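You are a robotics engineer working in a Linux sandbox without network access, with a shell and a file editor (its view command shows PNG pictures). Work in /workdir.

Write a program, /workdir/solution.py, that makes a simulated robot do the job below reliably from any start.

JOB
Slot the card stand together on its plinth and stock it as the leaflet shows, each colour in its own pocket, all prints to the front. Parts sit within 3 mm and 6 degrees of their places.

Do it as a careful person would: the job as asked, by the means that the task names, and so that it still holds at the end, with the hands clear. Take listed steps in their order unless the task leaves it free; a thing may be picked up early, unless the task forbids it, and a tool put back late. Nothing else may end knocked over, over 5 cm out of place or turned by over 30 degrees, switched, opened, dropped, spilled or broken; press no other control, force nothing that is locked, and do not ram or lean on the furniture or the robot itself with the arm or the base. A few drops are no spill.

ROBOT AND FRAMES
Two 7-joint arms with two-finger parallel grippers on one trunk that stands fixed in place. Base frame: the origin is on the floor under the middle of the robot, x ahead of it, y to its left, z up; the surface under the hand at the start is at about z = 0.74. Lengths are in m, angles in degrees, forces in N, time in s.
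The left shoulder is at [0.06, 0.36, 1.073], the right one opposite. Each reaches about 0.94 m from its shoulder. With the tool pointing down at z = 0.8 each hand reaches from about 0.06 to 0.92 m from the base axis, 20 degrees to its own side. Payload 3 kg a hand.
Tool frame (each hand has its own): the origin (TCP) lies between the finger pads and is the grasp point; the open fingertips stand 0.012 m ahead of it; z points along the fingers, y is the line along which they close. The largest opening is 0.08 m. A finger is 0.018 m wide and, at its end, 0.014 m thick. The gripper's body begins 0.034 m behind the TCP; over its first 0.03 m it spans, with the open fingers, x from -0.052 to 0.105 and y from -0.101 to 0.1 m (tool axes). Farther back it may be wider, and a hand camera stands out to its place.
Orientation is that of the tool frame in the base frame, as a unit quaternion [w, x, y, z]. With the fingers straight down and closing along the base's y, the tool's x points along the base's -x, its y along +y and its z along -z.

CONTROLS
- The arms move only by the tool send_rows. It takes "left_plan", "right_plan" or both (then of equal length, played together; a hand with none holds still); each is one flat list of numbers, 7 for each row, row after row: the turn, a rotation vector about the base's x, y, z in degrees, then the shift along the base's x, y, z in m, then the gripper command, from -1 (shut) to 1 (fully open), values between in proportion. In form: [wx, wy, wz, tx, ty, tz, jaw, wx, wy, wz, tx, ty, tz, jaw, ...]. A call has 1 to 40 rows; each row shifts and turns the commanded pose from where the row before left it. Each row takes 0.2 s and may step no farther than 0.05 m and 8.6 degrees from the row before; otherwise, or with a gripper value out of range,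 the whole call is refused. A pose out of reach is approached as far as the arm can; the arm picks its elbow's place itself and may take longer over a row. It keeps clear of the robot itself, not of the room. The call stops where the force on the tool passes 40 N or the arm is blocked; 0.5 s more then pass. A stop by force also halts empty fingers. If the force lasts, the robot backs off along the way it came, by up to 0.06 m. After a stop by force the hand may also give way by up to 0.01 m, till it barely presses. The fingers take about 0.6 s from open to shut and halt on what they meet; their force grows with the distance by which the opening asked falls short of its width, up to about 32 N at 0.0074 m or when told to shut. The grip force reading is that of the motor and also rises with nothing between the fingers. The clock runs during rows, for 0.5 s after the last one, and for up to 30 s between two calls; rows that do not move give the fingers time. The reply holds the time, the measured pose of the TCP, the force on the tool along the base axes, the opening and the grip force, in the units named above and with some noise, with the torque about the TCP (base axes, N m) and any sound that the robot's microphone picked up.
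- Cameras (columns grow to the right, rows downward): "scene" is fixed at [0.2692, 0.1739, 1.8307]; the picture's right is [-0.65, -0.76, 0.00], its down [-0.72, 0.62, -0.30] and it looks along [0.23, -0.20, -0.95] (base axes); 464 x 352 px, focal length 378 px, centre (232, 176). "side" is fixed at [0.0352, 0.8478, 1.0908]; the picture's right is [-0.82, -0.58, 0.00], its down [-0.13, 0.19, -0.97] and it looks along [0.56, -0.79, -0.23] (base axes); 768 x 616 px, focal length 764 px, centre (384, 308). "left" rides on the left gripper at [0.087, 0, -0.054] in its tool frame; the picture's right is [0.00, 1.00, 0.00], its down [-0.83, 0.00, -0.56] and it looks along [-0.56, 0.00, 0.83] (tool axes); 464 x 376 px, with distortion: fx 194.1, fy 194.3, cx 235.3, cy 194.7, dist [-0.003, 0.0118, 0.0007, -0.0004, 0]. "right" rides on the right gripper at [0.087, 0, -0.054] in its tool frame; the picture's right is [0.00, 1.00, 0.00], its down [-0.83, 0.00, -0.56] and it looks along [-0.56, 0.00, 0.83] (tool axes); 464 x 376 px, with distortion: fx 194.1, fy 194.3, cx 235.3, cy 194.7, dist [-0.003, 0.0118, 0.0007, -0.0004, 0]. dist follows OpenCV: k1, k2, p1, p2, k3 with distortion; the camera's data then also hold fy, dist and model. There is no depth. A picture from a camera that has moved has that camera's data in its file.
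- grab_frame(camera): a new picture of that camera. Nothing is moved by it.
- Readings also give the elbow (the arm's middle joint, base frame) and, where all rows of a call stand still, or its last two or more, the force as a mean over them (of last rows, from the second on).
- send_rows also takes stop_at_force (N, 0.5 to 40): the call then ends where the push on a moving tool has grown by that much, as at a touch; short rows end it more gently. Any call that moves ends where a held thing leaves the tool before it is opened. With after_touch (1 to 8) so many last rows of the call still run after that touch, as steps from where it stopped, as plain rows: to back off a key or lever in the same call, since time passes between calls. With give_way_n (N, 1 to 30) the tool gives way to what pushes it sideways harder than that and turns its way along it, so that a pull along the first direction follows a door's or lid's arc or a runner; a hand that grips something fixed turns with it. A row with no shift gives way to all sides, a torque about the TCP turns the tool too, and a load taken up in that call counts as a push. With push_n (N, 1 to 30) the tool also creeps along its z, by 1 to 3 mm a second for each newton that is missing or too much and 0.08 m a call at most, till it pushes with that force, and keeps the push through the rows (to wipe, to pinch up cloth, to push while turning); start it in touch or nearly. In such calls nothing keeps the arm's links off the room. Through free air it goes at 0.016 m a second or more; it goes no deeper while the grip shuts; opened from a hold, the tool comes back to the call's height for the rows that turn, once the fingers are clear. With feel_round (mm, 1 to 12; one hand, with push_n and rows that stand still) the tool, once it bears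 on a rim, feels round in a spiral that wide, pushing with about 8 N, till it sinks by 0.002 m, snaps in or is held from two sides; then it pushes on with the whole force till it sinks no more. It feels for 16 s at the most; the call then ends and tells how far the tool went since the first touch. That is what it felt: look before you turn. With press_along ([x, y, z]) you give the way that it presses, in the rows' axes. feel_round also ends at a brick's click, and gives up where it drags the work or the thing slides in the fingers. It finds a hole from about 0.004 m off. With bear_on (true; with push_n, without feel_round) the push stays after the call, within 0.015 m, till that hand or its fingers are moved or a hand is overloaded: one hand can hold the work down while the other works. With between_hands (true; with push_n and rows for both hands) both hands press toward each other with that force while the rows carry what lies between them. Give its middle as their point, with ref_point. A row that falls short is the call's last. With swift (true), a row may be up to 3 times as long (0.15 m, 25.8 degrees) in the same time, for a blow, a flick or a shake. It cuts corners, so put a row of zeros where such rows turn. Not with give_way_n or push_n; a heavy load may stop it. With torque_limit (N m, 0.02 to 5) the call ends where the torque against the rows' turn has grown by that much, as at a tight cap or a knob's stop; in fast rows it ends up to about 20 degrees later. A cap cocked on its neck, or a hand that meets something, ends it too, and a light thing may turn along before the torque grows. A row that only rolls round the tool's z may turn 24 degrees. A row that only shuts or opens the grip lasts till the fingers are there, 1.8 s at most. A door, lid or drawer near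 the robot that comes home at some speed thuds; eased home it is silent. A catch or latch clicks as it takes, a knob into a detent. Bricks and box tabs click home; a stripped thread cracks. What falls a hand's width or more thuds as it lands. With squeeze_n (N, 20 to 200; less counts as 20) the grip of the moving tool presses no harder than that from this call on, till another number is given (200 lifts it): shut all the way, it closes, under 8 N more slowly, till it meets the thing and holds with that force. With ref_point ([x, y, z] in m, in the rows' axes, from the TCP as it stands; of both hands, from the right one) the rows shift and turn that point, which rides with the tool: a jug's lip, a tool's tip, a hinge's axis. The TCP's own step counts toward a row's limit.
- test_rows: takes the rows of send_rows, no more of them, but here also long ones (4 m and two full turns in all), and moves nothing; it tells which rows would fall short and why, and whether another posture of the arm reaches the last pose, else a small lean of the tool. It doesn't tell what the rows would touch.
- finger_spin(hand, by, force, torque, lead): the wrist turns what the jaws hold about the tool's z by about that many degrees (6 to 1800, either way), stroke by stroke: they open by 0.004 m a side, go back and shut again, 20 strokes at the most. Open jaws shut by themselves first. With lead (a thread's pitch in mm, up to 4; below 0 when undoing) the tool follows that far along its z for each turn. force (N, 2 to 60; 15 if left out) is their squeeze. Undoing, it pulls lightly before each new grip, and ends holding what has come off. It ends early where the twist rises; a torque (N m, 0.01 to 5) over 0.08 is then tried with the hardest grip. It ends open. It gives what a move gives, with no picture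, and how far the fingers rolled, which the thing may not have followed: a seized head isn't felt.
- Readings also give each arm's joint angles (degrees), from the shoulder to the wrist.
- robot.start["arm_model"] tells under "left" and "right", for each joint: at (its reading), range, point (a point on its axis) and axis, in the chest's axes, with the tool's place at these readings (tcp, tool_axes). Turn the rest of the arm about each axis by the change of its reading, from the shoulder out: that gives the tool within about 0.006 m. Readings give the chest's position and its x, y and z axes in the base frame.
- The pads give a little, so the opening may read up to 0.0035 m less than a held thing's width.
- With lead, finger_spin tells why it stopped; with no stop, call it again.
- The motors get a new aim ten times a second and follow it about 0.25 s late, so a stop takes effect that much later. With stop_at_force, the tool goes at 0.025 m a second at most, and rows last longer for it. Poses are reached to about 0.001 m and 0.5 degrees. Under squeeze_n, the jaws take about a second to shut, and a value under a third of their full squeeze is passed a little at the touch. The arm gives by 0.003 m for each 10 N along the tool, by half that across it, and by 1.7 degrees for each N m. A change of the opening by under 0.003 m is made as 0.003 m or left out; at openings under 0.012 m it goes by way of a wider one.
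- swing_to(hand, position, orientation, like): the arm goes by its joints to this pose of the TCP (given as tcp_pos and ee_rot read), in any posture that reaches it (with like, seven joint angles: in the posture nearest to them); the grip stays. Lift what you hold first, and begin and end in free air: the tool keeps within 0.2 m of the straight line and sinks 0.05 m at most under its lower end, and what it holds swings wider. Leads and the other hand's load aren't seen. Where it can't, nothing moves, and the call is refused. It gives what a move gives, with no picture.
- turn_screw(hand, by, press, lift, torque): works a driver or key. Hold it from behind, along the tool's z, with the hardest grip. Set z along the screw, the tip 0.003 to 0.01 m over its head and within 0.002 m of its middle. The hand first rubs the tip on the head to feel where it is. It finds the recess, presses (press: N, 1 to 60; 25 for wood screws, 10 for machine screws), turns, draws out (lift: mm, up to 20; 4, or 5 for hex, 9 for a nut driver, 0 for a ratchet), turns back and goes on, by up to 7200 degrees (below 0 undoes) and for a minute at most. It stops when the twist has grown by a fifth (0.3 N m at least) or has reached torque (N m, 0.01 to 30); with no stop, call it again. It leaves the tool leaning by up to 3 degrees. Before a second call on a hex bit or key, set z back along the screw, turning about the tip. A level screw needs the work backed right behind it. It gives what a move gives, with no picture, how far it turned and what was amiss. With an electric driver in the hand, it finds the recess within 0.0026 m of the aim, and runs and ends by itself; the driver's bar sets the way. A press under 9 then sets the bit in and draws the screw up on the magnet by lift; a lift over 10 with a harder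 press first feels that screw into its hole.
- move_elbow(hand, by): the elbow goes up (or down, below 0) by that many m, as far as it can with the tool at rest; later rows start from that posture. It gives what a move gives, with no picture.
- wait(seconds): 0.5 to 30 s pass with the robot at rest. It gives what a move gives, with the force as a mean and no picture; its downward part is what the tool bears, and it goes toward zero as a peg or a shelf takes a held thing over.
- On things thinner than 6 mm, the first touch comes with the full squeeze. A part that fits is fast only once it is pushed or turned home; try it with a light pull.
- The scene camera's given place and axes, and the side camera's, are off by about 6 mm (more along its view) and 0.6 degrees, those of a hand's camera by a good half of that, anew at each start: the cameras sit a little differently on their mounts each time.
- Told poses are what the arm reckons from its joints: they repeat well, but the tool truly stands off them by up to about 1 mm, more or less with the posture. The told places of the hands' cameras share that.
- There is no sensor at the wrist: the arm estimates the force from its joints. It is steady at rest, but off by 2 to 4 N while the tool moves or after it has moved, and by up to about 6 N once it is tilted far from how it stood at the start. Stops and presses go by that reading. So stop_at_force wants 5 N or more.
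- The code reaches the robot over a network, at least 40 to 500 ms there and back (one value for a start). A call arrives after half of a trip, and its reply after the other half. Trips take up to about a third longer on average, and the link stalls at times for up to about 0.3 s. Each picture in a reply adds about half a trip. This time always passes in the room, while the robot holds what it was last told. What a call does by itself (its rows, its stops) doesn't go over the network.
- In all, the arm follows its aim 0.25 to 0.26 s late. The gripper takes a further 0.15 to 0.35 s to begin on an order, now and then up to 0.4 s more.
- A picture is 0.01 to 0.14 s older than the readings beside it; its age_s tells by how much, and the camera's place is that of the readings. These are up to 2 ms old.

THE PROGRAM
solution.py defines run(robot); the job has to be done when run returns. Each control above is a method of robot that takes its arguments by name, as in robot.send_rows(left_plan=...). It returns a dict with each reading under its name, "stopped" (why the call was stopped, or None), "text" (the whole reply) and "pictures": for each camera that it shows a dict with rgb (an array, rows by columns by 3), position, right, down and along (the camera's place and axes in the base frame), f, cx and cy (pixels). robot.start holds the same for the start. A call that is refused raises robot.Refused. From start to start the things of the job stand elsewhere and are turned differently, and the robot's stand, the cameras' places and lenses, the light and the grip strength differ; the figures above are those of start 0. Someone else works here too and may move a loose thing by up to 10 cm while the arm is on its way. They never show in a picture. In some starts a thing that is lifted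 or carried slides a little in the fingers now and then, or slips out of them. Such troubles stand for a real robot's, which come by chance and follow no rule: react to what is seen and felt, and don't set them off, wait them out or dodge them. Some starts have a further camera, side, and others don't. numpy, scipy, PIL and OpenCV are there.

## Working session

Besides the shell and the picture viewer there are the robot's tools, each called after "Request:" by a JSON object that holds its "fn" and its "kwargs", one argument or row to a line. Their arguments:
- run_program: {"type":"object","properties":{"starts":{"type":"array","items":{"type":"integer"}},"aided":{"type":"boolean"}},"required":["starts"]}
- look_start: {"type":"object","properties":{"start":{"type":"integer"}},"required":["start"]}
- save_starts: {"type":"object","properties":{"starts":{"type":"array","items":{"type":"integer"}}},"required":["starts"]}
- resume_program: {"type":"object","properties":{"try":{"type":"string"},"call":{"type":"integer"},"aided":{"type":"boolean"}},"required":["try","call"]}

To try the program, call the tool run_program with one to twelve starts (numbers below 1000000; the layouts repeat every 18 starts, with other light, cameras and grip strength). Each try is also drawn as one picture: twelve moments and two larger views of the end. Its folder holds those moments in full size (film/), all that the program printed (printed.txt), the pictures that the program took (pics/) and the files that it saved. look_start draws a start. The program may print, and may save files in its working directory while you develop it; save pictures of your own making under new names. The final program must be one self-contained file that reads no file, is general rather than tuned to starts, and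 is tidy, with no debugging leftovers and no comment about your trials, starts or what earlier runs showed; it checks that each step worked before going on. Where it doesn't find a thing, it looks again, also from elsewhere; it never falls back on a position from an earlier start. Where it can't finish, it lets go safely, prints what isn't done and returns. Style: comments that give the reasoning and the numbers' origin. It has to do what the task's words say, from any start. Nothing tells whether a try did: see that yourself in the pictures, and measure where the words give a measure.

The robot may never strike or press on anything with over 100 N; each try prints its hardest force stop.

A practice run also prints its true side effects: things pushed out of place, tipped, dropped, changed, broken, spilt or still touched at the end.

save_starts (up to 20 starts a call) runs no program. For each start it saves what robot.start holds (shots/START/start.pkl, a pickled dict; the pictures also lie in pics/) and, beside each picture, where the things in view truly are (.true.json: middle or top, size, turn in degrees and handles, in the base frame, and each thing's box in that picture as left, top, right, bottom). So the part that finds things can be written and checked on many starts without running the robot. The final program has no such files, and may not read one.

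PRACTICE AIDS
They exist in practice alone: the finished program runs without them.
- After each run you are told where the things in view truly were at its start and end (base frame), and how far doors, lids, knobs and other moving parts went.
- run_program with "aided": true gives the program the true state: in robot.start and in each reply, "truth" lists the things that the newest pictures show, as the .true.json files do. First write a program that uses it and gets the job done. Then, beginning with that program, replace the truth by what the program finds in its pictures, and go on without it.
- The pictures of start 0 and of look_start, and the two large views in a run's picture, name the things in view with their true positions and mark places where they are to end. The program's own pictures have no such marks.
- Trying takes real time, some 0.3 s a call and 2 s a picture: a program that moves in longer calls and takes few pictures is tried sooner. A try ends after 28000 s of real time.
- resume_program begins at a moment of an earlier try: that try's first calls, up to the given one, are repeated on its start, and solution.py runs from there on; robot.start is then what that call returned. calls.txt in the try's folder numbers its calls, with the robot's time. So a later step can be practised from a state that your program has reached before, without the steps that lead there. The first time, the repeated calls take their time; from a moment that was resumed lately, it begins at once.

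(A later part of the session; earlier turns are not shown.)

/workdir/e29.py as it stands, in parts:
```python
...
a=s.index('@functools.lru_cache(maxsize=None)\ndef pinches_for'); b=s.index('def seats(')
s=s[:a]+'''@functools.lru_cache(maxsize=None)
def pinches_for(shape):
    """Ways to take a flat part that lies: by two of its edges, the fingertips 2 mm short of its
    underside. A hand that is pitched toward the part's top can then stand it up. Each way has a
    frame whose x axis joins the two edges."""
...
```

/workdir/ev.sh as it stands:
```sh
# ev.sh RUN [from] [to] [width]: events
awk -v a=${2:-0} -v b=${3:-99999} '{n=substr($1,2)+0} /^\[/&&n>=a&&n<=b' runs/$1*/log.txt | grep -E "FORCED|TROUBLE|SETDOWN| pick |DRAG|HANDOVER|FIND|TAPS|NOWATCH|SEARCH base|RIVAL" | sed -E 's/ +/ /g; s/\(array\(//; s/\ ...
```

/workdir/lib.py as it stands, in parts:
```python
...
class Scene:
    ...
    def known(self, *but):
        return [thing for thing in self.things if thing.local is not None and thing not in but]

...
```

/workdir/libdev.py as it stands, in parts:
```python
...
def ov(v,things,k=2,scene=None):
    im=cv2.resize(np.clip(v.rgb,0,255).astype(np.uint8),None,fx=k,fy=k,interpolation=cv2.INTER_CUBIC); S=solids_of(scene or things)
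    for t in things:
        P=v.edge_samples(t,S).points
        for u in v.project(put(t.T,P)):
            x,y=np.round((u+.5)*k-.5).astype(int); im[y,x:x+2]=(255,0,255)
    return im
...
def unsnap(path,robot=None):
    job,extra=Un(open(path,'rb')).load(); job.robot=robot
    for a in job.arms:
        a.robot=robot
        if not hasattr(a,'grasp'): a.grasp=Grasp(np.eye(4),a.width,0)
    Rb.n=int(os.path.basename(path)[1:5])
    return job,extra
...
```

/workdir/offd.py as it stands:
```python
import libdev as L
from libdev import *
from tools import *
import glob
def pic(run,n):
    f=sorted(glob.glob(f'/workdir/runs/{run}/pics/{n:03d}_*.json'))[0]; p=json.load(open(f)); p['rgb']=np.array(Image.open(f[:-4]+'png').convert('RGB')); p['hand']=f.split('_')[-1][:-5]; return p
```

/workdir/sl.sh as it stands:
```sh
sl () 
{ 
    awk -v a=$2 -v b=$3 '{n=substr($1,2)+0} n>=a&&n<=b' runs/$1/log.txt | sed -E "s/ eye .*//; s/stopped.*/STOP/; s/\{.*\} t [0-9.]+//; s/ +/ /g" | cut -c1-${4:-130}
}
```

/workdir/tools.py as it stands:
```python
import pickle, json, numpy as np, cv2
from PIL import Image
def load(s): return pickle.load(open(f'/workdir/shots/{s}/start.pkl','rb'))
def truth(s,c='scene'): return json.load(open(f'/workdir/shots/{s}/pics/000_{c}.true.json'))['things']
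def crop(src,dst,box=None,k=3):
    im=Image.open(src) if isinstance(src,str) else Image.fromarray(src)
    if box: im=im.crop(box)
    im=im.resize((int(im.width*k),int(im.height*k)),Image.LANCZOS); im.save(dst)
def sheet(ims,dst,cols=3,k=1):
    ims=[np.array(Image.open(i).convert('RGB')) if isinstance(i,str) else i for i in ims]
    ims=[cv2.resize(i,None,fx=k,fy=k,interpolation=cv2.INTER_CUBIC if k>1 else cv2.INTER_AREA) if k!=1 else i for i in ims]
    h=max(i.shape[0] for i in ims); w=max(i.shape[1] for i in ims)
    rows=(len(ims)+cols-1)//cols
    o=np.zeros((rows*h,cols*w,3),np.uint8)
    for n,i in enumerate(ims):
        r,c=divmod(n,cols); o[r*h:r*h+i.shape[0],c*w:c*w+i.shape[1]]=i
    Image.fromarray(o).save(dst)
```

```bash
cd /workdir && . ./sl.sh; sl 054_start99 112 137 170 | grep -v " fit "; echo ...; sl 054_start99 170 232 170 | grep -v " fit "; cat vo.py; ls runs/054_start99 | head -80 | tr '\n' ' '
```

```text
[112] swing l 0 t 257.8 [526.2 117.1 911.2] F [-0.3, 3.8, 1.3] gap 80.0 
[114] swing l 0 t 262.7 [706. 285.7 974.4] F [0.4, 1.4, 1.0] gap 80.0 
[115] FIND cheek 1 True (array([618.87, 280.27, 758.84]), array([-0.98, -0.2 , -0.06]))
[115] FIND outline cheek 1 True (array([618.87, 280.28, 758.83]), array([-0.98, -0.2 , -0.06]))
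[116] swing l 0 t 273.2 [618.1 277.7 889. ] F [1.4, 1.2, 1.3] gap 80.0 
[118] swing l 0 t 277.4 [625.1 295.9 887.2] F [3.0, 2.8, -0.5] gap 80.0 
[119] pick cheek 1 left cost 5.8 w 67 open 80 at [-11.5 2. 33.65] dir [ 1. -0. 0.] lean [ 0.01 0.21 -0.98]
[120] swing l 0 t 283.6 [639. 277.5 858.3] F [-0.3, 2.9, 2.9] gap 80.0 STOP
[120] TROUBLE in pick : STOP
[120] RECOVER
[120] ADVANCE cheek 1
[120] inspect cheek 1 left
[121] swing l 0 t 288.4 [636.8 229.4 881.2] F [-0.1, 4.1, 0.6] gap 80.0 stops so far:1, the hardest at 48 N
[123] swing l 0 t 292.1 [498.8 163.9 812.4] F [3.1, 5.3, -0.7] gap 80.0 stops so far:1, the hardest at 48 N
[124] pick cheek 1 left cost 5.7 w 67 open 80 at [-11.5 2. 33.65] dir [ 1. -0. 0.] lean [-0.04 0.2 -0.98]
[125] swing l 0 t 298.4 [643.3 269.2 955.6] F [-0.9, 2.4, -0.2] gap 80.0 stops so far:1, the hardest at 48 N
[126] send_ l 4 t 300.0 [644.2 268.8 858.2] F [-1.7, 1.1, 4.2] gap 80.0 STOP
[126] TROUBLE in pick : STOP
[126] RECOVER
[126] ADVANCE cheek 1
[126] inspect cheek 1 left
[127] swing l 0 t 304.0 [637.3 228.7 881.9] F [1.1, 2.8, -1.4] gap 80.0 stops so far:2, the hardest at 58 N
[129] swing l 0 t 307.6 [499.8 163.6 813.2] F [1.9, 4.0, -0.1] gap 80.0 stops so far:2, the hardest at 58 N
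[130] pick cheek 1 left cost 5.7 w 67 open 80 at [-11.5 2. 33.65] dir [ 1. -0. 0.] lean [-0.04 0.2 -0.98]
[131] swing l 0 t 313.9 [643.7 268.9 955.6] F [-0.4, 1.3, -1.2] gap 80.0 stops so far:2, the hardest at 58 N
[132] send_ l 4 t 315.6 [643.9 268.9 858.3] F [1.4, 3.2, 3.4] gap 80.0 STOP
[132] TROUBLE in pick : STOP
[132] RECOVER
[132] ADVANCE cheek 1
[132] inspect cheek 1 left
[133] swing l 0 t 319.6 [637.5 228.4 882.6] F [-1.6, 2.4, -0.9] gap 80.0 stops so far:3, the hardest at 64 N
[135] swing l 0 t 322.9 [653.7 137.5 823.1] F [0.4, 3.3, 1.4] gap 80.0 stops so far:3, the hardest at 64 N
[136] pick cheek 1 left cost 5.8 w 67 open 80 at [-11.5 2. 33.65] dir [ 1. -0. 0.] lean [ 0. 0.21 -0.98]
[137] send_ l 1 t 326.8 [653.3 137.4 847.6] F [-0.6, 2.3, -1.6] gap 80.0 stops so far:3, the hardest at 64 N
...
[170] swing l 0 t 385.6 [702.9 310.9 911.1] F [0.5, 2.6, 0.5] gap 80.0 stops so far:3, the hardest at 64 N
[171] FIND cheek 1 True (array([800.57, 480.53, 757.83]), array([-0.98, 0.07, 0.2 ]))
[171] FIND outline cheek 1 True (array([800.56, 480.54, 757.82]), array([-0.98, 0.07, 0.2 ]))
[172] swing l 0 t 393.8 [741.9 373.6 856.8] F [0.8, 1.2, -1.3] gap 80.0 stops so far:3, the hardest at 64 N
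[174] swing l 0 t 397.2 [793.3 491. 886.6] F [-0.2, 2.0, -0.2] gap 80.0 stops so far:3, the hardest at 64 N
[175] pick cheek 1 left cost 4.9 w 47 open 65 at [-14.35 44.45 80. ] dir [ 0.71 -0. -0.71] lean [ 0.23 -0.49 -0.84]
[176] swing l 0 t 400.2 [739.9 503.5 826.7] F [0.2, 1.3, -0.3] gap 80.0 stops so far:3, the hardest at 64 N
[178] send_ l 1 t 402.3 [739.1 503.5 826.9] F [1.1, 1.7, -0.4] gap 65.0 stops so far:3, the hardest at 64 N
[179] send_ l 1 t 403.3 [743.3 496.3 814.3] F [1.5, 2.5, 1.4] gap 65.0 stops so far:3, the hardest at 64 N
[180] send_ l 15 [753.2 474.5 777.2] F [1.2, 2.9, 0.9] gap 65.0 stops so far:3, the hardest at 64 N
[181] send_ l 1 t 407.9 [753.2 474.7 777.3] F [1.2, 2.9, 0.8] gap 65.0 stops so far:3, the hardest at 64 N
[182] send_ l 1 [753.2 474.6 777.2] F [1.1, 2.9, 0.8] gap 46.2 stops so far:3, the hardest at 64 N
[183] send_ l 5 t 411.4 [753.1 474. 817.2] F [1.0, 3.5, -0.7] gap 46.2 stops so far:3, the hardest at 64 N
[183] heights (np.int64(17), np.int64(11))
[184] send_ l 1 t 412.8 [753.4 474.7 842.2] F [-1.1, 2.4, -1.1] gap 46.2 stops so far:3, the hardest at 64 N
[185] swing l 0 t 418.4 [571.8 45.4 978.1] F [2.9, 4.0, 1.2] gap 46.2 stops so far:3, the hardest at 64 N
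[186] send_ l 2 t 419.5 [572.1 45.5 923. ] F [1.7, 4.0, 0.7] gap 46.2 stops so far:3, the hardest at 64 N
[188] send_ l 3 t 421.4 [572.3 45.1 855.3] F [2.6, 2.4, 2.4] gap 46.2 stops so far:3, the hardest at 64 N
[189] swing r 0 t 425.4 [ 511.7 -509.4 1023.8] F [1.3, -1.6, -1.6] gap 80.0 stops so far:3, the hardest at 64 N
[190] swing r 0 t 427.9 [394.2 -20.5 898.9] F [2.1, 3.2, -2.2] gap 80.0 stops so far:3, the hardest at 64 N
[191] send_ r 2 t 429.1 [394.4 -20.7 843.6] F [2.1, 3.8, -1.5] gap 80.0 stops so far:3, the hardest at 64 N
[194] REL cheek 1 [ 5.12 0.95 32.23 0.25 -3.51 0. ]
[195] send_ l 1 t 431.4 [569.5 46.6 849.7] F [1.1, 2.6, 0.3] gap 46.2 stops so far:3, the hardest at 64 N
[196] send_ l 3 [569.7 45.6 842.4] F [1.4, 2.2, 0.5] gap 46.2 stops so far:3, the hardest at 64 N
[198] REL cheek 1 [ 0.74 -1.41 19.31 0.14 -0.12 -0.11]
[199] send_ l 2 t 434.8 [571.3 46.3 841.1] F [0.3, 1.2, 0.4] gap 46.2 stops so far:3, the hardest at 64 N
[200] send_ l 13 [571.1 45.9 822.8] F [-0.7, 3.0, 2.0] gap 46.2 STOP
[201] send_ l 1 t 439.4 [571. 45.9 822.8] F [-0.6, 2.9, 1.6] gap 57.3 stops so far:3, the hardest at 64 N
[202] send_ l 4 t 440.9 [569.5 83. 863.8] F [-0.2, 3.0, 0.2] gap 57.3 stops so far:3, the hardest at 64 N
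[204] REL cheek 1 [ 1.86 0.13 -0. 0.3 -1.12 0.44]
[204] ADVANCE cheek 2
[204] inspect cheek 2 left
[205] send_ l 1 t 444.6 [569.9 82.5 888.6] F [-0.5, 2.7, 0.8] gap 57.3 stops so far:3, the hardest at 64 N
[206] swing l 0 t 448.2 [485.7 635.1 918.7] F [2.8, 4.6, 0.7] gap 57.3 stops so far:3, the hardest at 64 N
[207] send_ l 3 t 450.2 [484.7 634.9 828.6] F [1.7, 5.1, -0.4] gap 57.3 stops so far:3, the hardest at 64 N
[208] send_ l 1 t 451.6 [484.8 635.1 829.3] F [1.4, 5.5, -1.3] gap 80.0 stops so far:3, the hardest at 64 N
[210] swing l 0 t 455.0 [471. 488.8 926.7] F [-0.7, 2.7, -0.8] gap 80.0 stops so far:3, the hardest at 64 N
[211] SEARCH cheek 2
[212] swing l 0 t 458.7 [444.5 521.4 988.2] F [1.3, 1.9, -2.8] gap 80.0 stops so far:3, the hardest at 64 N
[214] swing l 0 t 461.3 [415.8 680.7 911.7] F [2.6, 2.7, 0.5] gap 80.0 stops so far:3, the hardest at 64 N
[216] swing l 0 t 464.6 [599.2 614. 911.9] F [-0.8, 4.5, 0.1] gap 80.0 stops so far:3, the hardest at 64 N
[217] FIND cheek 2 True (array([497. , 526.23, 802.31]), array([-0.14, 0. , 0.99]))
[217] FIND outline cheek 2 True (array([497.01, 526.23, 802.31]), array([-0.14, 0. , 0.99]))
[218] swing l 0 t 473.1 [478.7 677.2 828.5] F [2.1, 4.0, -0.1] gap 80.0 stops so far:3, the hardest at 64 N
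[220] send_ l 3 t 476.0 [478.9 677. 917.2] F [1.7, 4.3, 0.3] gap 80.0 stops so far:3, the hardest at 64 N
[221] swing l 0 t 478.7 [617.8 435.9 958.2] F [0.2, 4.9, -1.9] gap 80.0 stops so far:3, the hardest at 64 N
[222] send_ l 4 t 480.4 [619.2 437. 846.1] F [-1.4, 4.6, 1.0] gap 80.0 STOP
[222] TROUBLE in inspect : STOP
[222] RECOVER
[222] ADVANCE cheek 2
[222] inspect cheek 2 left
[223] send_ l 2 t 482.7 [618.8 437.1 902.2] F [-1.1, 4.0, -0.3] gap 80.0 stops so far:4, the hardest at 64 N
[224] swing l 0 t 485.9 [474.1 582.6 962.6] F [2.9, 1.9, -0.1] gap 80.0 stops so far:4, the hardest at 64 N
[225] send_ l 2 t 487.0 [474.4 582.4 908. ] F [1.6, 4.3, 1.6] gap 80.0 stops so far:4, the hardest at 64 N
[227] send_ l 3 t 489.8 [474.8 583.3 997.3] F [3.1, 3.3, -1.0] gap 80.0 stops so far:4, the hardest at 64 N
[228] swing l 0 t 492.9 [617.8 435.5 853. ] F [-0.6, 3.2, 2.0] gap 80.0 stops so far:4, the hardest at 64 N
[229] send_ l 1 t 494.1 [620.3 435.7 851.7] F [-2.3, 3.6, 7.3] gap 79.8 STOP
[229] TROUBLE in inspect : STOP
[229] RECOVER
[229] ADVANCE cheek 2
[229] inspect cheek 2 left
[230] send_ l 2 t 496.6 [620. 436.4 905.6] F [-0.2, 4.3, 0.1] gap 80.0 stops so far:5, the hardest at 64 N
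[231] swing l 0 t 499.7 [474.4 583.3 962.6] F [0.2, 2.5, -0.5] gap 80.0 stops so far:5, the hardest at 64 N
[232] send_ l 2 t 500.8 [475. 582.6 907.4] F [0.4, 2.7, 1.6] gap 80.0 stops so far:5, the hardest at 64 N
# vo.py run:call[:k] ... -> crops round the snapshot's part in all its views, with overlay
from offd import *
import glob,sys
L.note=lambda *a:None
rows=[]
for a in sys.argv[1:]:
    run,call,*k=a.split(':'); k=int(k[0]) if k else 3
    f=sorted(glob.glob(f'runs/{run}/s{int(call):04d}_[mi]_*.pkl'))[0]; J,V=unsnap(f); S=J.scene
    t=[x for x in S.things if tag(x)==f.split('_')[-1][:-4]][0]; ims=[]
    for v in V[:2]:
        c=((v.project(put(t.T,t.shape.middle))+.5)*k).astype(int)
        im=np.pad(ov(v,[t],k,S.known()),((300,300),(300,300),(0,0))); c=np.clip(c,0,np.array(v.size)*k); ims.append(im[c[1]+150:c[1]+450,c[0]+100:c[0]+500])
    rows.append(np.hstack(ims+[0*ims[0]]*(2-len(ims))))
cv2.imwrite('v/a.png',np.vstack(rows)[...,::-1])
calls.txt film film.png log.txt pics printed.txt s0053_adv_cheek1.pkl s0053_survey.pkl s0055_i_cheek1.pkl s0065_rec.pkl s0067_adv_cheek1.pkl s0074_about.pkl s0076_i_cheek2.pkl s0090_adv_cheek1.pkl s0096_i_cheek1.pkl s0104_adv_cheek1.pkl s0115_about.pkl s0119_i_cheek1.pkl s0120_adv_cheek1.pkl s0120_rec.pkl s0124_i_cheek1.pkl s0126_adv_cheek1.pkl s0126_rec.pkl s0130_i_cheek1.pkl s0132_adv_cheek1.pkl s0132_rec.pkl s0136_i_cheek1.pkl s0157_adv_cheek1.pkl s0171_about.pkl s0175_i_cheek1.pkl s0194_m_cheek1.pkl s0198_m_cheek1.pkl s0204_adv_cheek2.pkl s0204_m_cheek1.pkl s0217_about.pkl s0222_adv_cheek2.pkl s0222_rec.pkl s0229_adv_cheek2.pkl s0229_rec.pkl s0236_adv_cheek2.pkl s0236_rec.pkl s0243_adv_cheek2.pkl s0243_rec.pkl s0250_adv_cheek2.pkl s0250_rec.pkl s0257_adv_cheek2.pkl s0257_rec.pkl s0264_adv_cheek2.pkl s0264_rec.pkl s0271_adv_cheek2.pkl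 s0271_rec.pkl s0278_adv_cheek2.pkl s0278_rec.pkl s0285_adv_cheek2.pkl s0285_rec.pkl s0292_adv_cheek2.pkl s0292_rec.pkl s0298_rec.pkl solution.py 
```

```bash
cd /workdir && cat > t108.py <<'E'
# t108.py run n n n : the program's pictures with the modelled scene overlaid (from nearest snapshot)
from offd import *
import sys
run=sys.argv[1]; ims=[]
for n in sys.argv[2:]:
    p=pic(run,int(n)); ims.append(p['rgb'])
while len(ims)%3: ims.append(0*ims[0])
cv2.imwrite('v/a.png',np.vstack([np.hstack(ims[i:i+3]) for i in range(0,len(ims),3)])[...,::-1])
E
ls runs/054_start99/pics | grep json | tr '\n' ' ' | cut -c1-1200; python t108.py 054_start99 117 119 122 124 209 211 213 215 217
```

```text
000_left.json 000_right.json 000_scene.json 000_side.json 003_right.json 006_right.json 008_right.json 010_right.json 013_right.json 015_right.json 020_left.json 022_left.json 025_left.json 027_left.json 030_left.json 032_left.json 035_left.json 037_left.json 040_left.json 042_left.json 049_right.json 052_right.json 054_right.json 058_right.json 061_left.json 066_left.json 069_left.json 071_left.json 087_left.json 089_left.json 092_left.json 095_left.json 097_left.json 116_left.json 118_left.json 122_left.json 131_left.json 134_left.json 136_left.json 138_left.json 140_left.json 143_left.json 145_left.json 149_left.json 151_left.json 156_left.json 158_left.json 162_left.json 165_left.json 169_left.json 181_right.json 182_left.json 183_right.json 193_left.json 195_left.json 199_left.json 201_left.json 203_left.json 205_left.json 207_left.json 210_left.json 220_left.json 226_right.json 227_left.json 228_right.json 231_left.json 232_right.json 237_left.json 238_right.json 244_left.json 246_left.json 248_left.json 250_left.json 252_left.json 255_left.json 262_left.json 270_left.json 277_left.json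 285_left.json 292_left.json 300_left.json 307_left.json 314_left.json 322_left.json 329_leTraceback (most recent call last):
  File "/workdir/t108.py", line 6, in <module>
    p=pic(run,int(n)); ims.append(p['rgb'])
  File "/workdir/offd.py", line 6, in pic
    f=sorted(glob.glob(f'/workdir/runs/{run}/pics/{n:03d}_*.json'))[0]; p=json.load(open(f)); p['rgb']=np.array(Image.open(f[:-4]+'png').convert('RGB')); p['hand']=f.split('_')[-1][:-5]; return p
      ~~~~~~~~~~~~~~~~~~~~~~~~~~~~~~~~~~~~~~~~~~~~~~~~~~~~~~~~~~~~~^^^
IndexError: list index out of range
```

View /workdir/v/a.png

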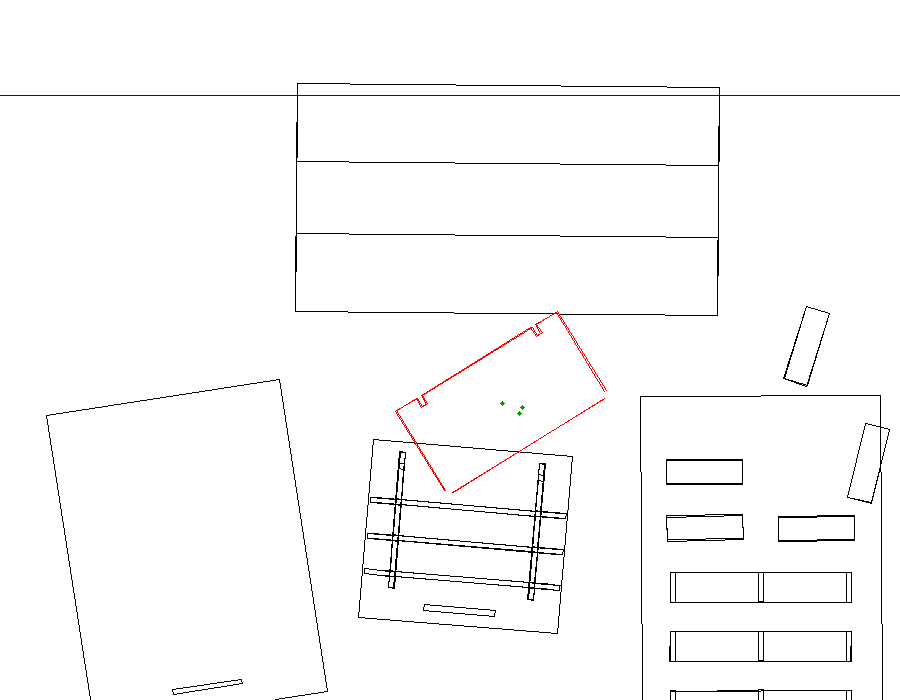

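```bash
cd /workdir && cat > t108.py <<'E'
# t108.py run:snapshotprefix ... : all views of snapshots with the whole modelled scene overlaid
from offd import *
import sys
L.note=lambda *a:None
ims=[]
for a in sys.argv[1:]:
    run,call=a.split(':')
    f=[x for x in sorted(glob.glob(f'runs/{run}/s{int(call):04d}_*.pkl')) if '_adv' not in x and '_rec' not in x][0]
    J,V=unsnap(f); S=J.scene
    for v in V[:3]:
        ims.append(ov(v,[t for t in S.known()],1,S.known()))
while len(ims)%3: ims.append(0*ims[0])
cv2.imwrite('v/a.png',np.vstack([np.hstack(ims[i:i+3]) for i in range(0,len(ims),3)])[...,::-1])
E
python t108.py 054_start99:115 054_start99:119 054_start99:124 054_start99:130 054_start99:217
```

```text
(no output)
```

View /workdir/v/a.png

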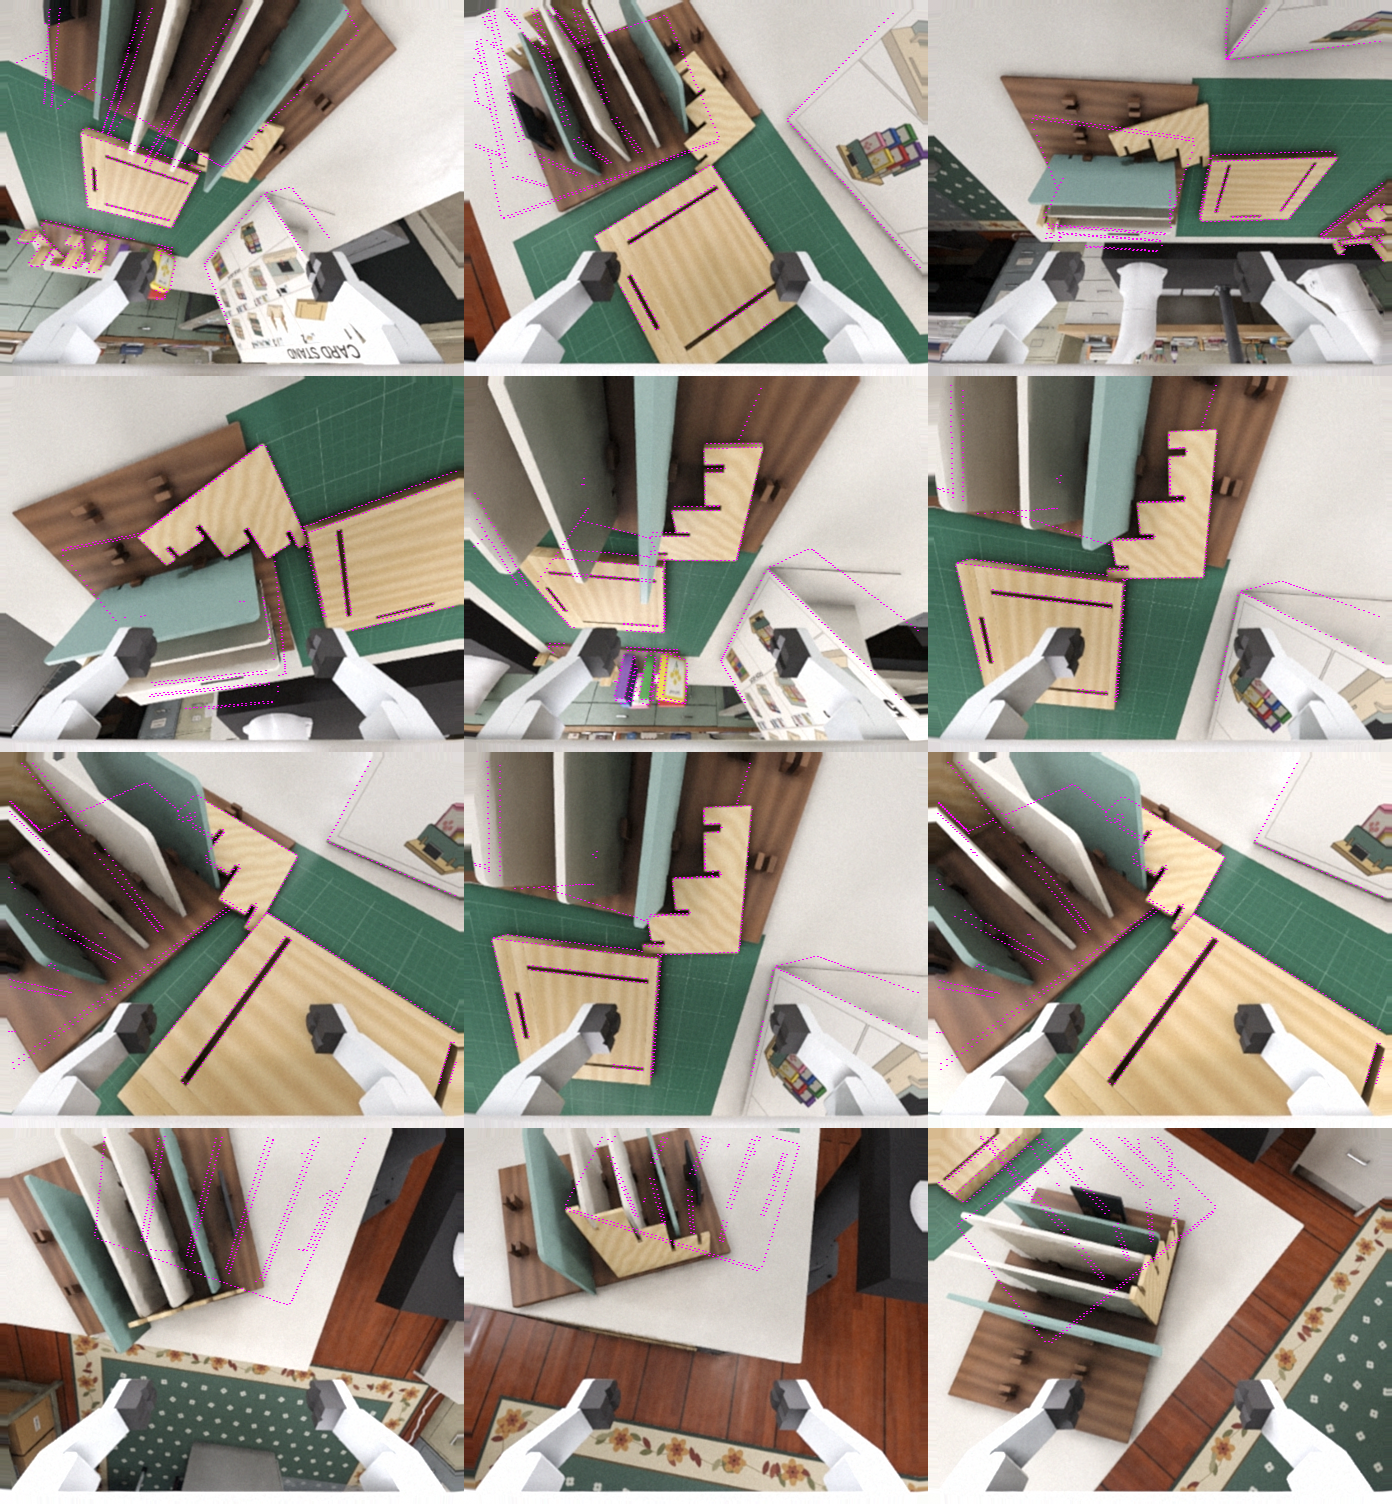

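```bash
cd /workdir && for r in 97 100 101 98; do echo == $r; bash ev.sh 054_start$r 55 9999 120 | tail -32; done
```

```text
== 97
[264] pick board 2 left cost 1.5 w 5 open 23 at [0. 0. 77.] lean [-0. 0. -1.]
[299] pick board 3 left cost 1.2 w 5 open 15 at [0. 0. 77.] lean [0. 0. -1.]
[309] FORCED drop board 3 0.76 [0.48 0.07 0.97]
[311] !! insert : the held thing left the tool
[321] FIND board 3 False 
[321] FIND outline board 3 False 
[329] FIND board 3 False 
[329] FIND outline board 3 False 
[355] FIND board 3 False 
[383] FIND board 3 False 
[383] !! search : the board 3 is not to be found
[390] FIND board 3 False 
[390] FIND outline board 3 True [548 , 125, 799] [0.58, 0.81, 0. ]
[395] DRAG board 3 left [40. 0. 0.]
[423] FIND board 3 True [565, 150, 756] [-0.04, -1. , 0.03]
[423] FIND outline board 3 True [565, 150, 756] [-0.04, 1. , -0.03]
[430] DRAG board 3 left [107 89.99 0. ]
[455] FIND board 3 False 
[455] FIND outline board 3 True [666, 230, 747] [0. , 0.99, -0.1 ]
[459] pick board 3 left cost 8.9 w 27 open 61 at [89.2 -11.5 2.5] lean [-0. 0. -1.]
[468] HANDOVER board 3 [0.55 0.09 1.02] [0. -0.85 0.53]
[476] !! hand_over : the board 3 is not as it should be
[476] HANDOVER board 3 [0.56 0.07 1.02] [0. -0.85 0.53]
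[488] !! hand_over : the board 3 is not as it should be
[488] HANDOVER board 3 [0.55 0.09 1.02] [0. -0.85 0.53]
[496] !! hand_over : the board 3 is not as it should be
[496] HANDOVER board 3 [0.55 0.09 1.02] [0. -0.85 0.53]
[505] !! hand_over : the board 3 is not as it should be
[505] HANDOVER board 3 [0.55 0.09 1.02] [0. -0.85 0.53]
[511] !! hand_over : the board 3 is not as it should be
[511] HANDOVER board 3 [0.55 0.09 1.02] [0. -0.85 0.53]
[517] !! hand_over : the board 3 is not as it should be
== 100
[403] TAPS cheek 1 9.5
[424] pick cheek 2 left cost 0.9 w 5 open 23 at [0. 36. 85.3] lean [0.03 0.16 -0.99]
[454] pick board 1 left cost 2.1 w 5 open 15 at [0. 0. 59.] lean [0. 0. -1.]
[463] FORCED drop board 1 0.38 [0.44 0.3 0.92]
[465] !! insert : the held thing left the tool
[475] FIND board 1 True [438, 301, 748] [0.01, 0.99, -0.11]
[475] FIND outline board 1 True [438, 300, 747] [-0.01, 0.99, 0.13]
[481] DRAG board 1 left [-76.72 -64.9 1. ]
[495] pick board 1 left cost 6.0 w 58 open 68 at [-86. 11.5 29. ] lean [0. -0. -1.]
[504] HANDOVER board 1 [0.54 0.07 1.02] [0. 0.85 0.53]
[543] pick board 2 left cost 1.0 w 5 open 23 at [0. 0. 77.] lean [0. 0. -1.]
[577] pick board 3 left cost 1.0 w 5 open 15 at [0. 0. 77.] lean [-0. -0. -1.]
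[608] pick board 4 left cost 0.7 w 5 open 23 at [0. 0. 88.1] lean [0. 0. -1.]
[616] FORCED drop board 4 0.49 [0.57 0.25 1.01]
[618] !! insert : the held thing left the tool
[628] FIND board 4 True [563, 253, 754] [-0.04, -1. , 0.02]
[628] FIND outline board 4 True [563, 253, 754] [-0.04, -1. , 0.02]
[632] DRAG board 4 left [40. 0. 0.]
[644] pick board 4 left cost 7.6 w 27 open 61 at [87.61 13.32 5.25] lean [0.23 -0.06 -0.97]
[654] HANDOVER board 4 [0.48 -0.07 1.01] [0. 0.77 0.64]
[662] RIVAL board 4 [2.72 -2.82 -1.91 -0.16 -1.55 1.42]
[662] !! hand_over : the board 4 is not as it should be
[662] HANDOVER board 4 [0.48 -0.07 1.01] [0. 0.77 0.64]
[670] !! hand_over : the board 4 is not as it should be
[670] HANDOVER board 4 [0.48 -0.07 1.01] [0. 0.77 0.64]
[678] !! hand_over : the board 4 is not as it should be
[678] HANDOVER board 4 [0.48 -0.07 1.01] [0. 0.77 0.64]
[686] !! hand_over : the board 4 is not as it should be
[686] HANDOVER board 4 [0.48 -0.07 1.01] [0. 0.77 0.64]
[694] !! hand_over : the board 4 is not as it should be
[694] HANDOVER board 4 [0.48 -0.07 1.01] [0. 0.77 0.64]
[702] !! hand_over : the board 4 is not as it should be
== 101
[468] FIND outline board 2 False 
[495] FIND board 2 False 
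[523] FIND board 2 False 
[523] !! search : the board 2 is not to be found
[529] FIND board 2 False 
[529] FIND outline board 2 False 
[536] FIND board 2 False 
[536] FIND outline board 2 False 
[563] FIND board 2 False 
[591] FIND board 2 False 
[591] !! search : the board 2 is not to be found
[597] FIND board 2 False 
[597] FIND outline board 2 False 
[604] FIND board 2 False 
[604] FIND outline board 2 False 
[631] FIND board 2 False 
[659] FIND board 2 False 
[659] !! search : the board 2 is not to be found
[665] FIND board 2 False 
[665] FIND outline board 2 False 
[672] FIND board 2 False 
[672] FIND outline board 2 False 
[699] FIND board 2 False 
[727] FIND board 2 False 
[727] !! search : the board 2 is not to be found
[733] FIND board 2 False 
[733] FIND outline board 2 False 
[740] FIND board 2 False 
[740] FIND outline board 2 False 
[767] FIND board 2 False 
[795] FIND board 2 False 
[795] !! search : the board 2 is not to be found
== 98
[1029] FIND outline red pack True [546 , -119, 790] [-0. , 0.01, 1. ]
[1042] DRAG board 2 right [38.72 -14.84 -0.18]
[1063] FIND board 2 True [620, -47.73, 751] [0.05, 0.99, -0.11]
[1063] FIND outline board 2 True [620, -47.59, 752] [0.04, 0.99, -0.12]
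[1069] pick board 2 right cost 9.8 w 27 open 61 at [-86.11 -14.23 7.84] lean [-0.52 0.06 -0.85]
[1078] !! pick : the fingers missed the board 2
[1101] FIND board 2 True [613, -65.68, 748 ] [-0.05, 1. , -0. ]
[1101] FIND outline board 2 True [613, -65.69, 748] [-0.05, 1. , -0.01]
[1109] DRAG board 2 left [24.31 137 0. ]
[1137] FIND board 2 True [632 , 48.33, 743] [0. , 1. , 0.03]
[1137] FIND outline board 2 True [632, 48.52, 743] [-0. , 1. , -0.02]
[1143] pick board 2 left cost 11.0 w 27 open 53 at [-86.11 -14.23 7.84] lean [-0.41 0.14 -0.9 ]
[1154] SETDOWN board 2 [0.78 0.44 0.74] [0. -1. 0.]
[1155] !! set_down : stopped (left hand): the held thing left the tool
[1167] FIND board 2 True [624, 22.83, 743] [-0. , 1. , 0.04]
[1167] FIND outline board 2 True [624, 22.82, 743] [-0. , -1. , -0.04]
[1175] DRAG board 2 left [-6.95 -39.39 0.15]
[1189] pick board 2 left cost 10.2 w 27 open 61 at [-89.2 -11.5 2.5] lean [0. 0. -1.]
[1197] HANDOVER board 2 [0.5 -0.04 1.02] [0. -0.85 0.53]
[1199] !! hand_over : stopped (left hand): the held thing left the tool
[1210] FIND board 2 False 
[1210] FIND outline board 2 True [577, -77.73, 755] [0. , 0.96, -0.28]
[1210] !! next_move : there is no way to grasp the board 2
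[1215] !! next_move : there is no way to grasp the board 2
[1215] !! next_move : there is no way to grasp the board 2
[1221] !! next_move : there is no way to grasp the board 2
[1221] !! next_move : there is no way to grasp the board 2
[1227] !! next_move : there is no way to grasp the board 2
[1227] !! next_move : there is no way to grasp the board 2
[1233] !! next_move : there is no way to grasp the board 2
[1233] !! next_move : there is no way to grasp the board 2
[1241] !! next_move : there is no way to grasp the board 2
```

```bash
cd /workdir && . ./sl.sh; sl 054_start97 459 490 200 | cut -c1-190; python - <<'E'
import re
for r in (97,100):
    print(r)
    L=open(f'/workdir/runs/054_start{r}/calls.txt').read().splitlines()
    print(len(L), L[-1][:200])
E
ls runs/054_start97/pics | grep json | tail -14 | tr '\n' ' '; ls runs/054_start100/pics | grep json | tail -8 | tr '\n' ' '
```

```text
[459] fit 2 board 3:0.72/253 | board 3[ 0.01 0. -0.46 -0. -0.42 0. ]
[459] fit 2 board 3:0.81/246 | board 3[ 0.01 0.28 0.08 -1.01 0.24 0.11]
[459] fit 2 board 3:0.73/252 | board 3[-0.02 0. 0.09 -0. 0.07 0. ]
[459] contrast 0.6
[459] contrast 0.0
[459] contrast 0.0
[459] contrast 0.6
[459] fit 2 shelf 3:1.00/1 | shelf 3[ 0. -0. 0.05 0. 0.01 0. ]
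[459] fit 2 pink pack:0.00/1 | pink pack[ 0. 0.02 0.41 0.07 0. -0. ]
[459] fit 2 yellow pack:0.94/17 | yellow pack[-0.18 -0.41 0.88 -0.12 -0.13 -0.16]
[459] fit 2 green pack:0.94/16 | green pack[-0.12 -0.28 -1.04 -0.04 0.44 0.11]
[459] fit 2 blue pack:0.50/2 | blue pack[ 0.01 0.02 0.04 0.07 -0.29 -0. ]
[459] fit 2 purple pack:1.00/12 | purple pack[-0.1 -0.15 -1.02 -0.28 -0.29 0.18]
[459] pick board 3 left cost 8.9 w 27 open 61 at [ 89.2 -11.5 2.5] dir [ 0. 1. -0.] lean [-0. 0. -1.]
[460] send_ l 3 t 1014.1 [702. 273.7 954. ] F [0.0, -0.4, -0.1] gap 80.0 
[461] swing l 0 t 1020.1 [628.5 140.1 817.5] F [0.4, 0.8, -0.1] gap 80.0 
[462] fit 1 board 3:0.72/120 | board 3[-0.21 -0. 1.34 -0. 0.46 0. ]
[462] fit 3 board 3:0.66/373 | board 3[-0.17 -0.01 0.86 -0. 0.21 -0. ]
[463] send_ l 1 t 1022.4 [628.5 140.1 817.4] F [0.4, 0.9, -0.2] gap 62.1 
[464] send_ l 1 t 1023.4 [628.5 139.7 802.7] F [0.3, 0.1, 0.4] gap 62.1 
[465] send_ l 15 [628.9 140.1 758.3] F [0.4, 0.1, 2.5] gap 62.1 
[466] send_ l 1 t 1028.1 [629. 140.1 758.1] F [0.4, 0.2, 2.4] gap 62.1 
[467] send_ l 1 [628.9 140.1 758.8] F [-0.7, -0.3, 0.9] gap 26.7 
[468] send_ l 5 t 1031.5 [628.7 140.1 798.1] F [2.2, 0.7, -1.8] gap 26.2 
[468] HANDOVER board 3 [0.55 0.09 1.02] [ 0. -0.85 0.53]
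[469] send_ l 5 t 1034.0 [628.6 139.9 979.2] F [0.2, 0.8, -1.2] gap 26.1 
[470] swing l 0 t 1038.9 [ 509.4 167.2 1024.6] F [0.9, -0.2, -2.6] gap 25.9 
[472] swing r 0 t 1042.6 [ 588.5 -515.1 1120.3] F [0.1, -0.6, 0.5] gap 80.0 
[473] swing r 0 t 1045.5 [ 638. -29.8 1090.7] F [1.7, -0.1, 0.9] gap 80.0 
[475] swing r 0 t 1052.0 [ 487.2 -71.7 1123.2] F [2.4, -0.8, 0.2] gap 80.0 
[476] fit 3 board 3:0.32/354 | board 3[ 0.76 0.03 -0.25 -0.44 -0.29 0.04]
[476] TROUBLE in hand_over : the board 3 is not as it should be
[476] RECOVER
[476] ADVANCE board 3
[476] HANDOVER board 3 [0.56 0.07 1.02] [ 0. -0.85 0.53]
[477] swing r 0 t 1065.0 [ 507.7 -457.6 1108.3] F [-0.8, 1.4, 1.3] gap 80.0 
[478] swing r 0 t 1067.2 [ 228.3 -722.5 1100.2] F [1.2, -0.5, 0.4] gap 80.0 
[479] swing l 0 t 1068.8 [ 560.4 158.8 1024.3] F [0.7, -0.1, -0.2] gap 25.9 
[481] swing r 0 t 1071.8 [ 509.7 -478.6 1085.7] F [-1.9, -0.7, 1.1] gap 80.0 
[482] swing r 0 t 1074.6 [ 544.3 -82.3 1090.6] F [-0.4, -0.7, 1.6] gap 80.0 
[484] send_ r 3 t 1078.2 [ 544.8 -81.7 1179.9] F [0.2, -2.3, 0.7] gap 80.0 
[485] swing r 0 t 1081.3 [ 475.6 -73.1 1113.5] F [0.2, 0.8, 2.4] gap 80.0 
[486] swing r 0 t 1084.3 [ 375.5 27.3 1147.1] F [0.2, 0.1, 0.0] gap 80.0 
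[487] send_ r 1 t 1085.3 [ 375.7 27.4 1122.7] F [-1.2, -1.9, 1.4] gap 80.0 
[488] fit 3 board 3:0.34/346 | board 3[ 0.16 0.23 0.7 1.1 0.86 -0.38]
[488] TROUBLE in hand_over : the board 3 is not as it should be
[488] RECOVER
[488] aside board 3 False
[488] RECOVER
[488] aside board 3 False
[488] RECOVER
[488] aside board 3 False
[488] RECOVER
[488] ADVANCE board 3
[488] HANDOVER board 3 [0.55 0.09 1.02] [ 0. -0.85 0.53]
[489] swing l 0 t 1098.5 [ 509.2 166.7 1025.1] F [1.9, -2.0, -1.5] gap 25.9 
97
521 521 1196.6 s swing_to
100
705 705 1621.4 s swing_to
535_right.json 540_right.json 542_left.json 544_right.json 548_right.json 552_left.json 556_right.json 558_right.json 560_left.json 562_right.json 564_right.json 566_left.json 568_right.json 570_right.json 743_right.json 746_right.json 750_left.json 752_right.json 755_right.json 758_left.json 760_right.json 763_right.json 
```

```bash
cd /workdir && python t108.py 2>/dev/null; python - <<'E'
from offd import *
ims=[pic('054_start97',n)['rgb'] for n in (566,568,570)]+[pic('054_start100',n)['rgb'] for n in (758,760,763)]
cv2.imwrite('v/a.png',np.vstack([np.hstack(ims[i:i+3]) for i in range(0,len(ims),3)])[...,::-1])
E
```

```text
(no output)
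```

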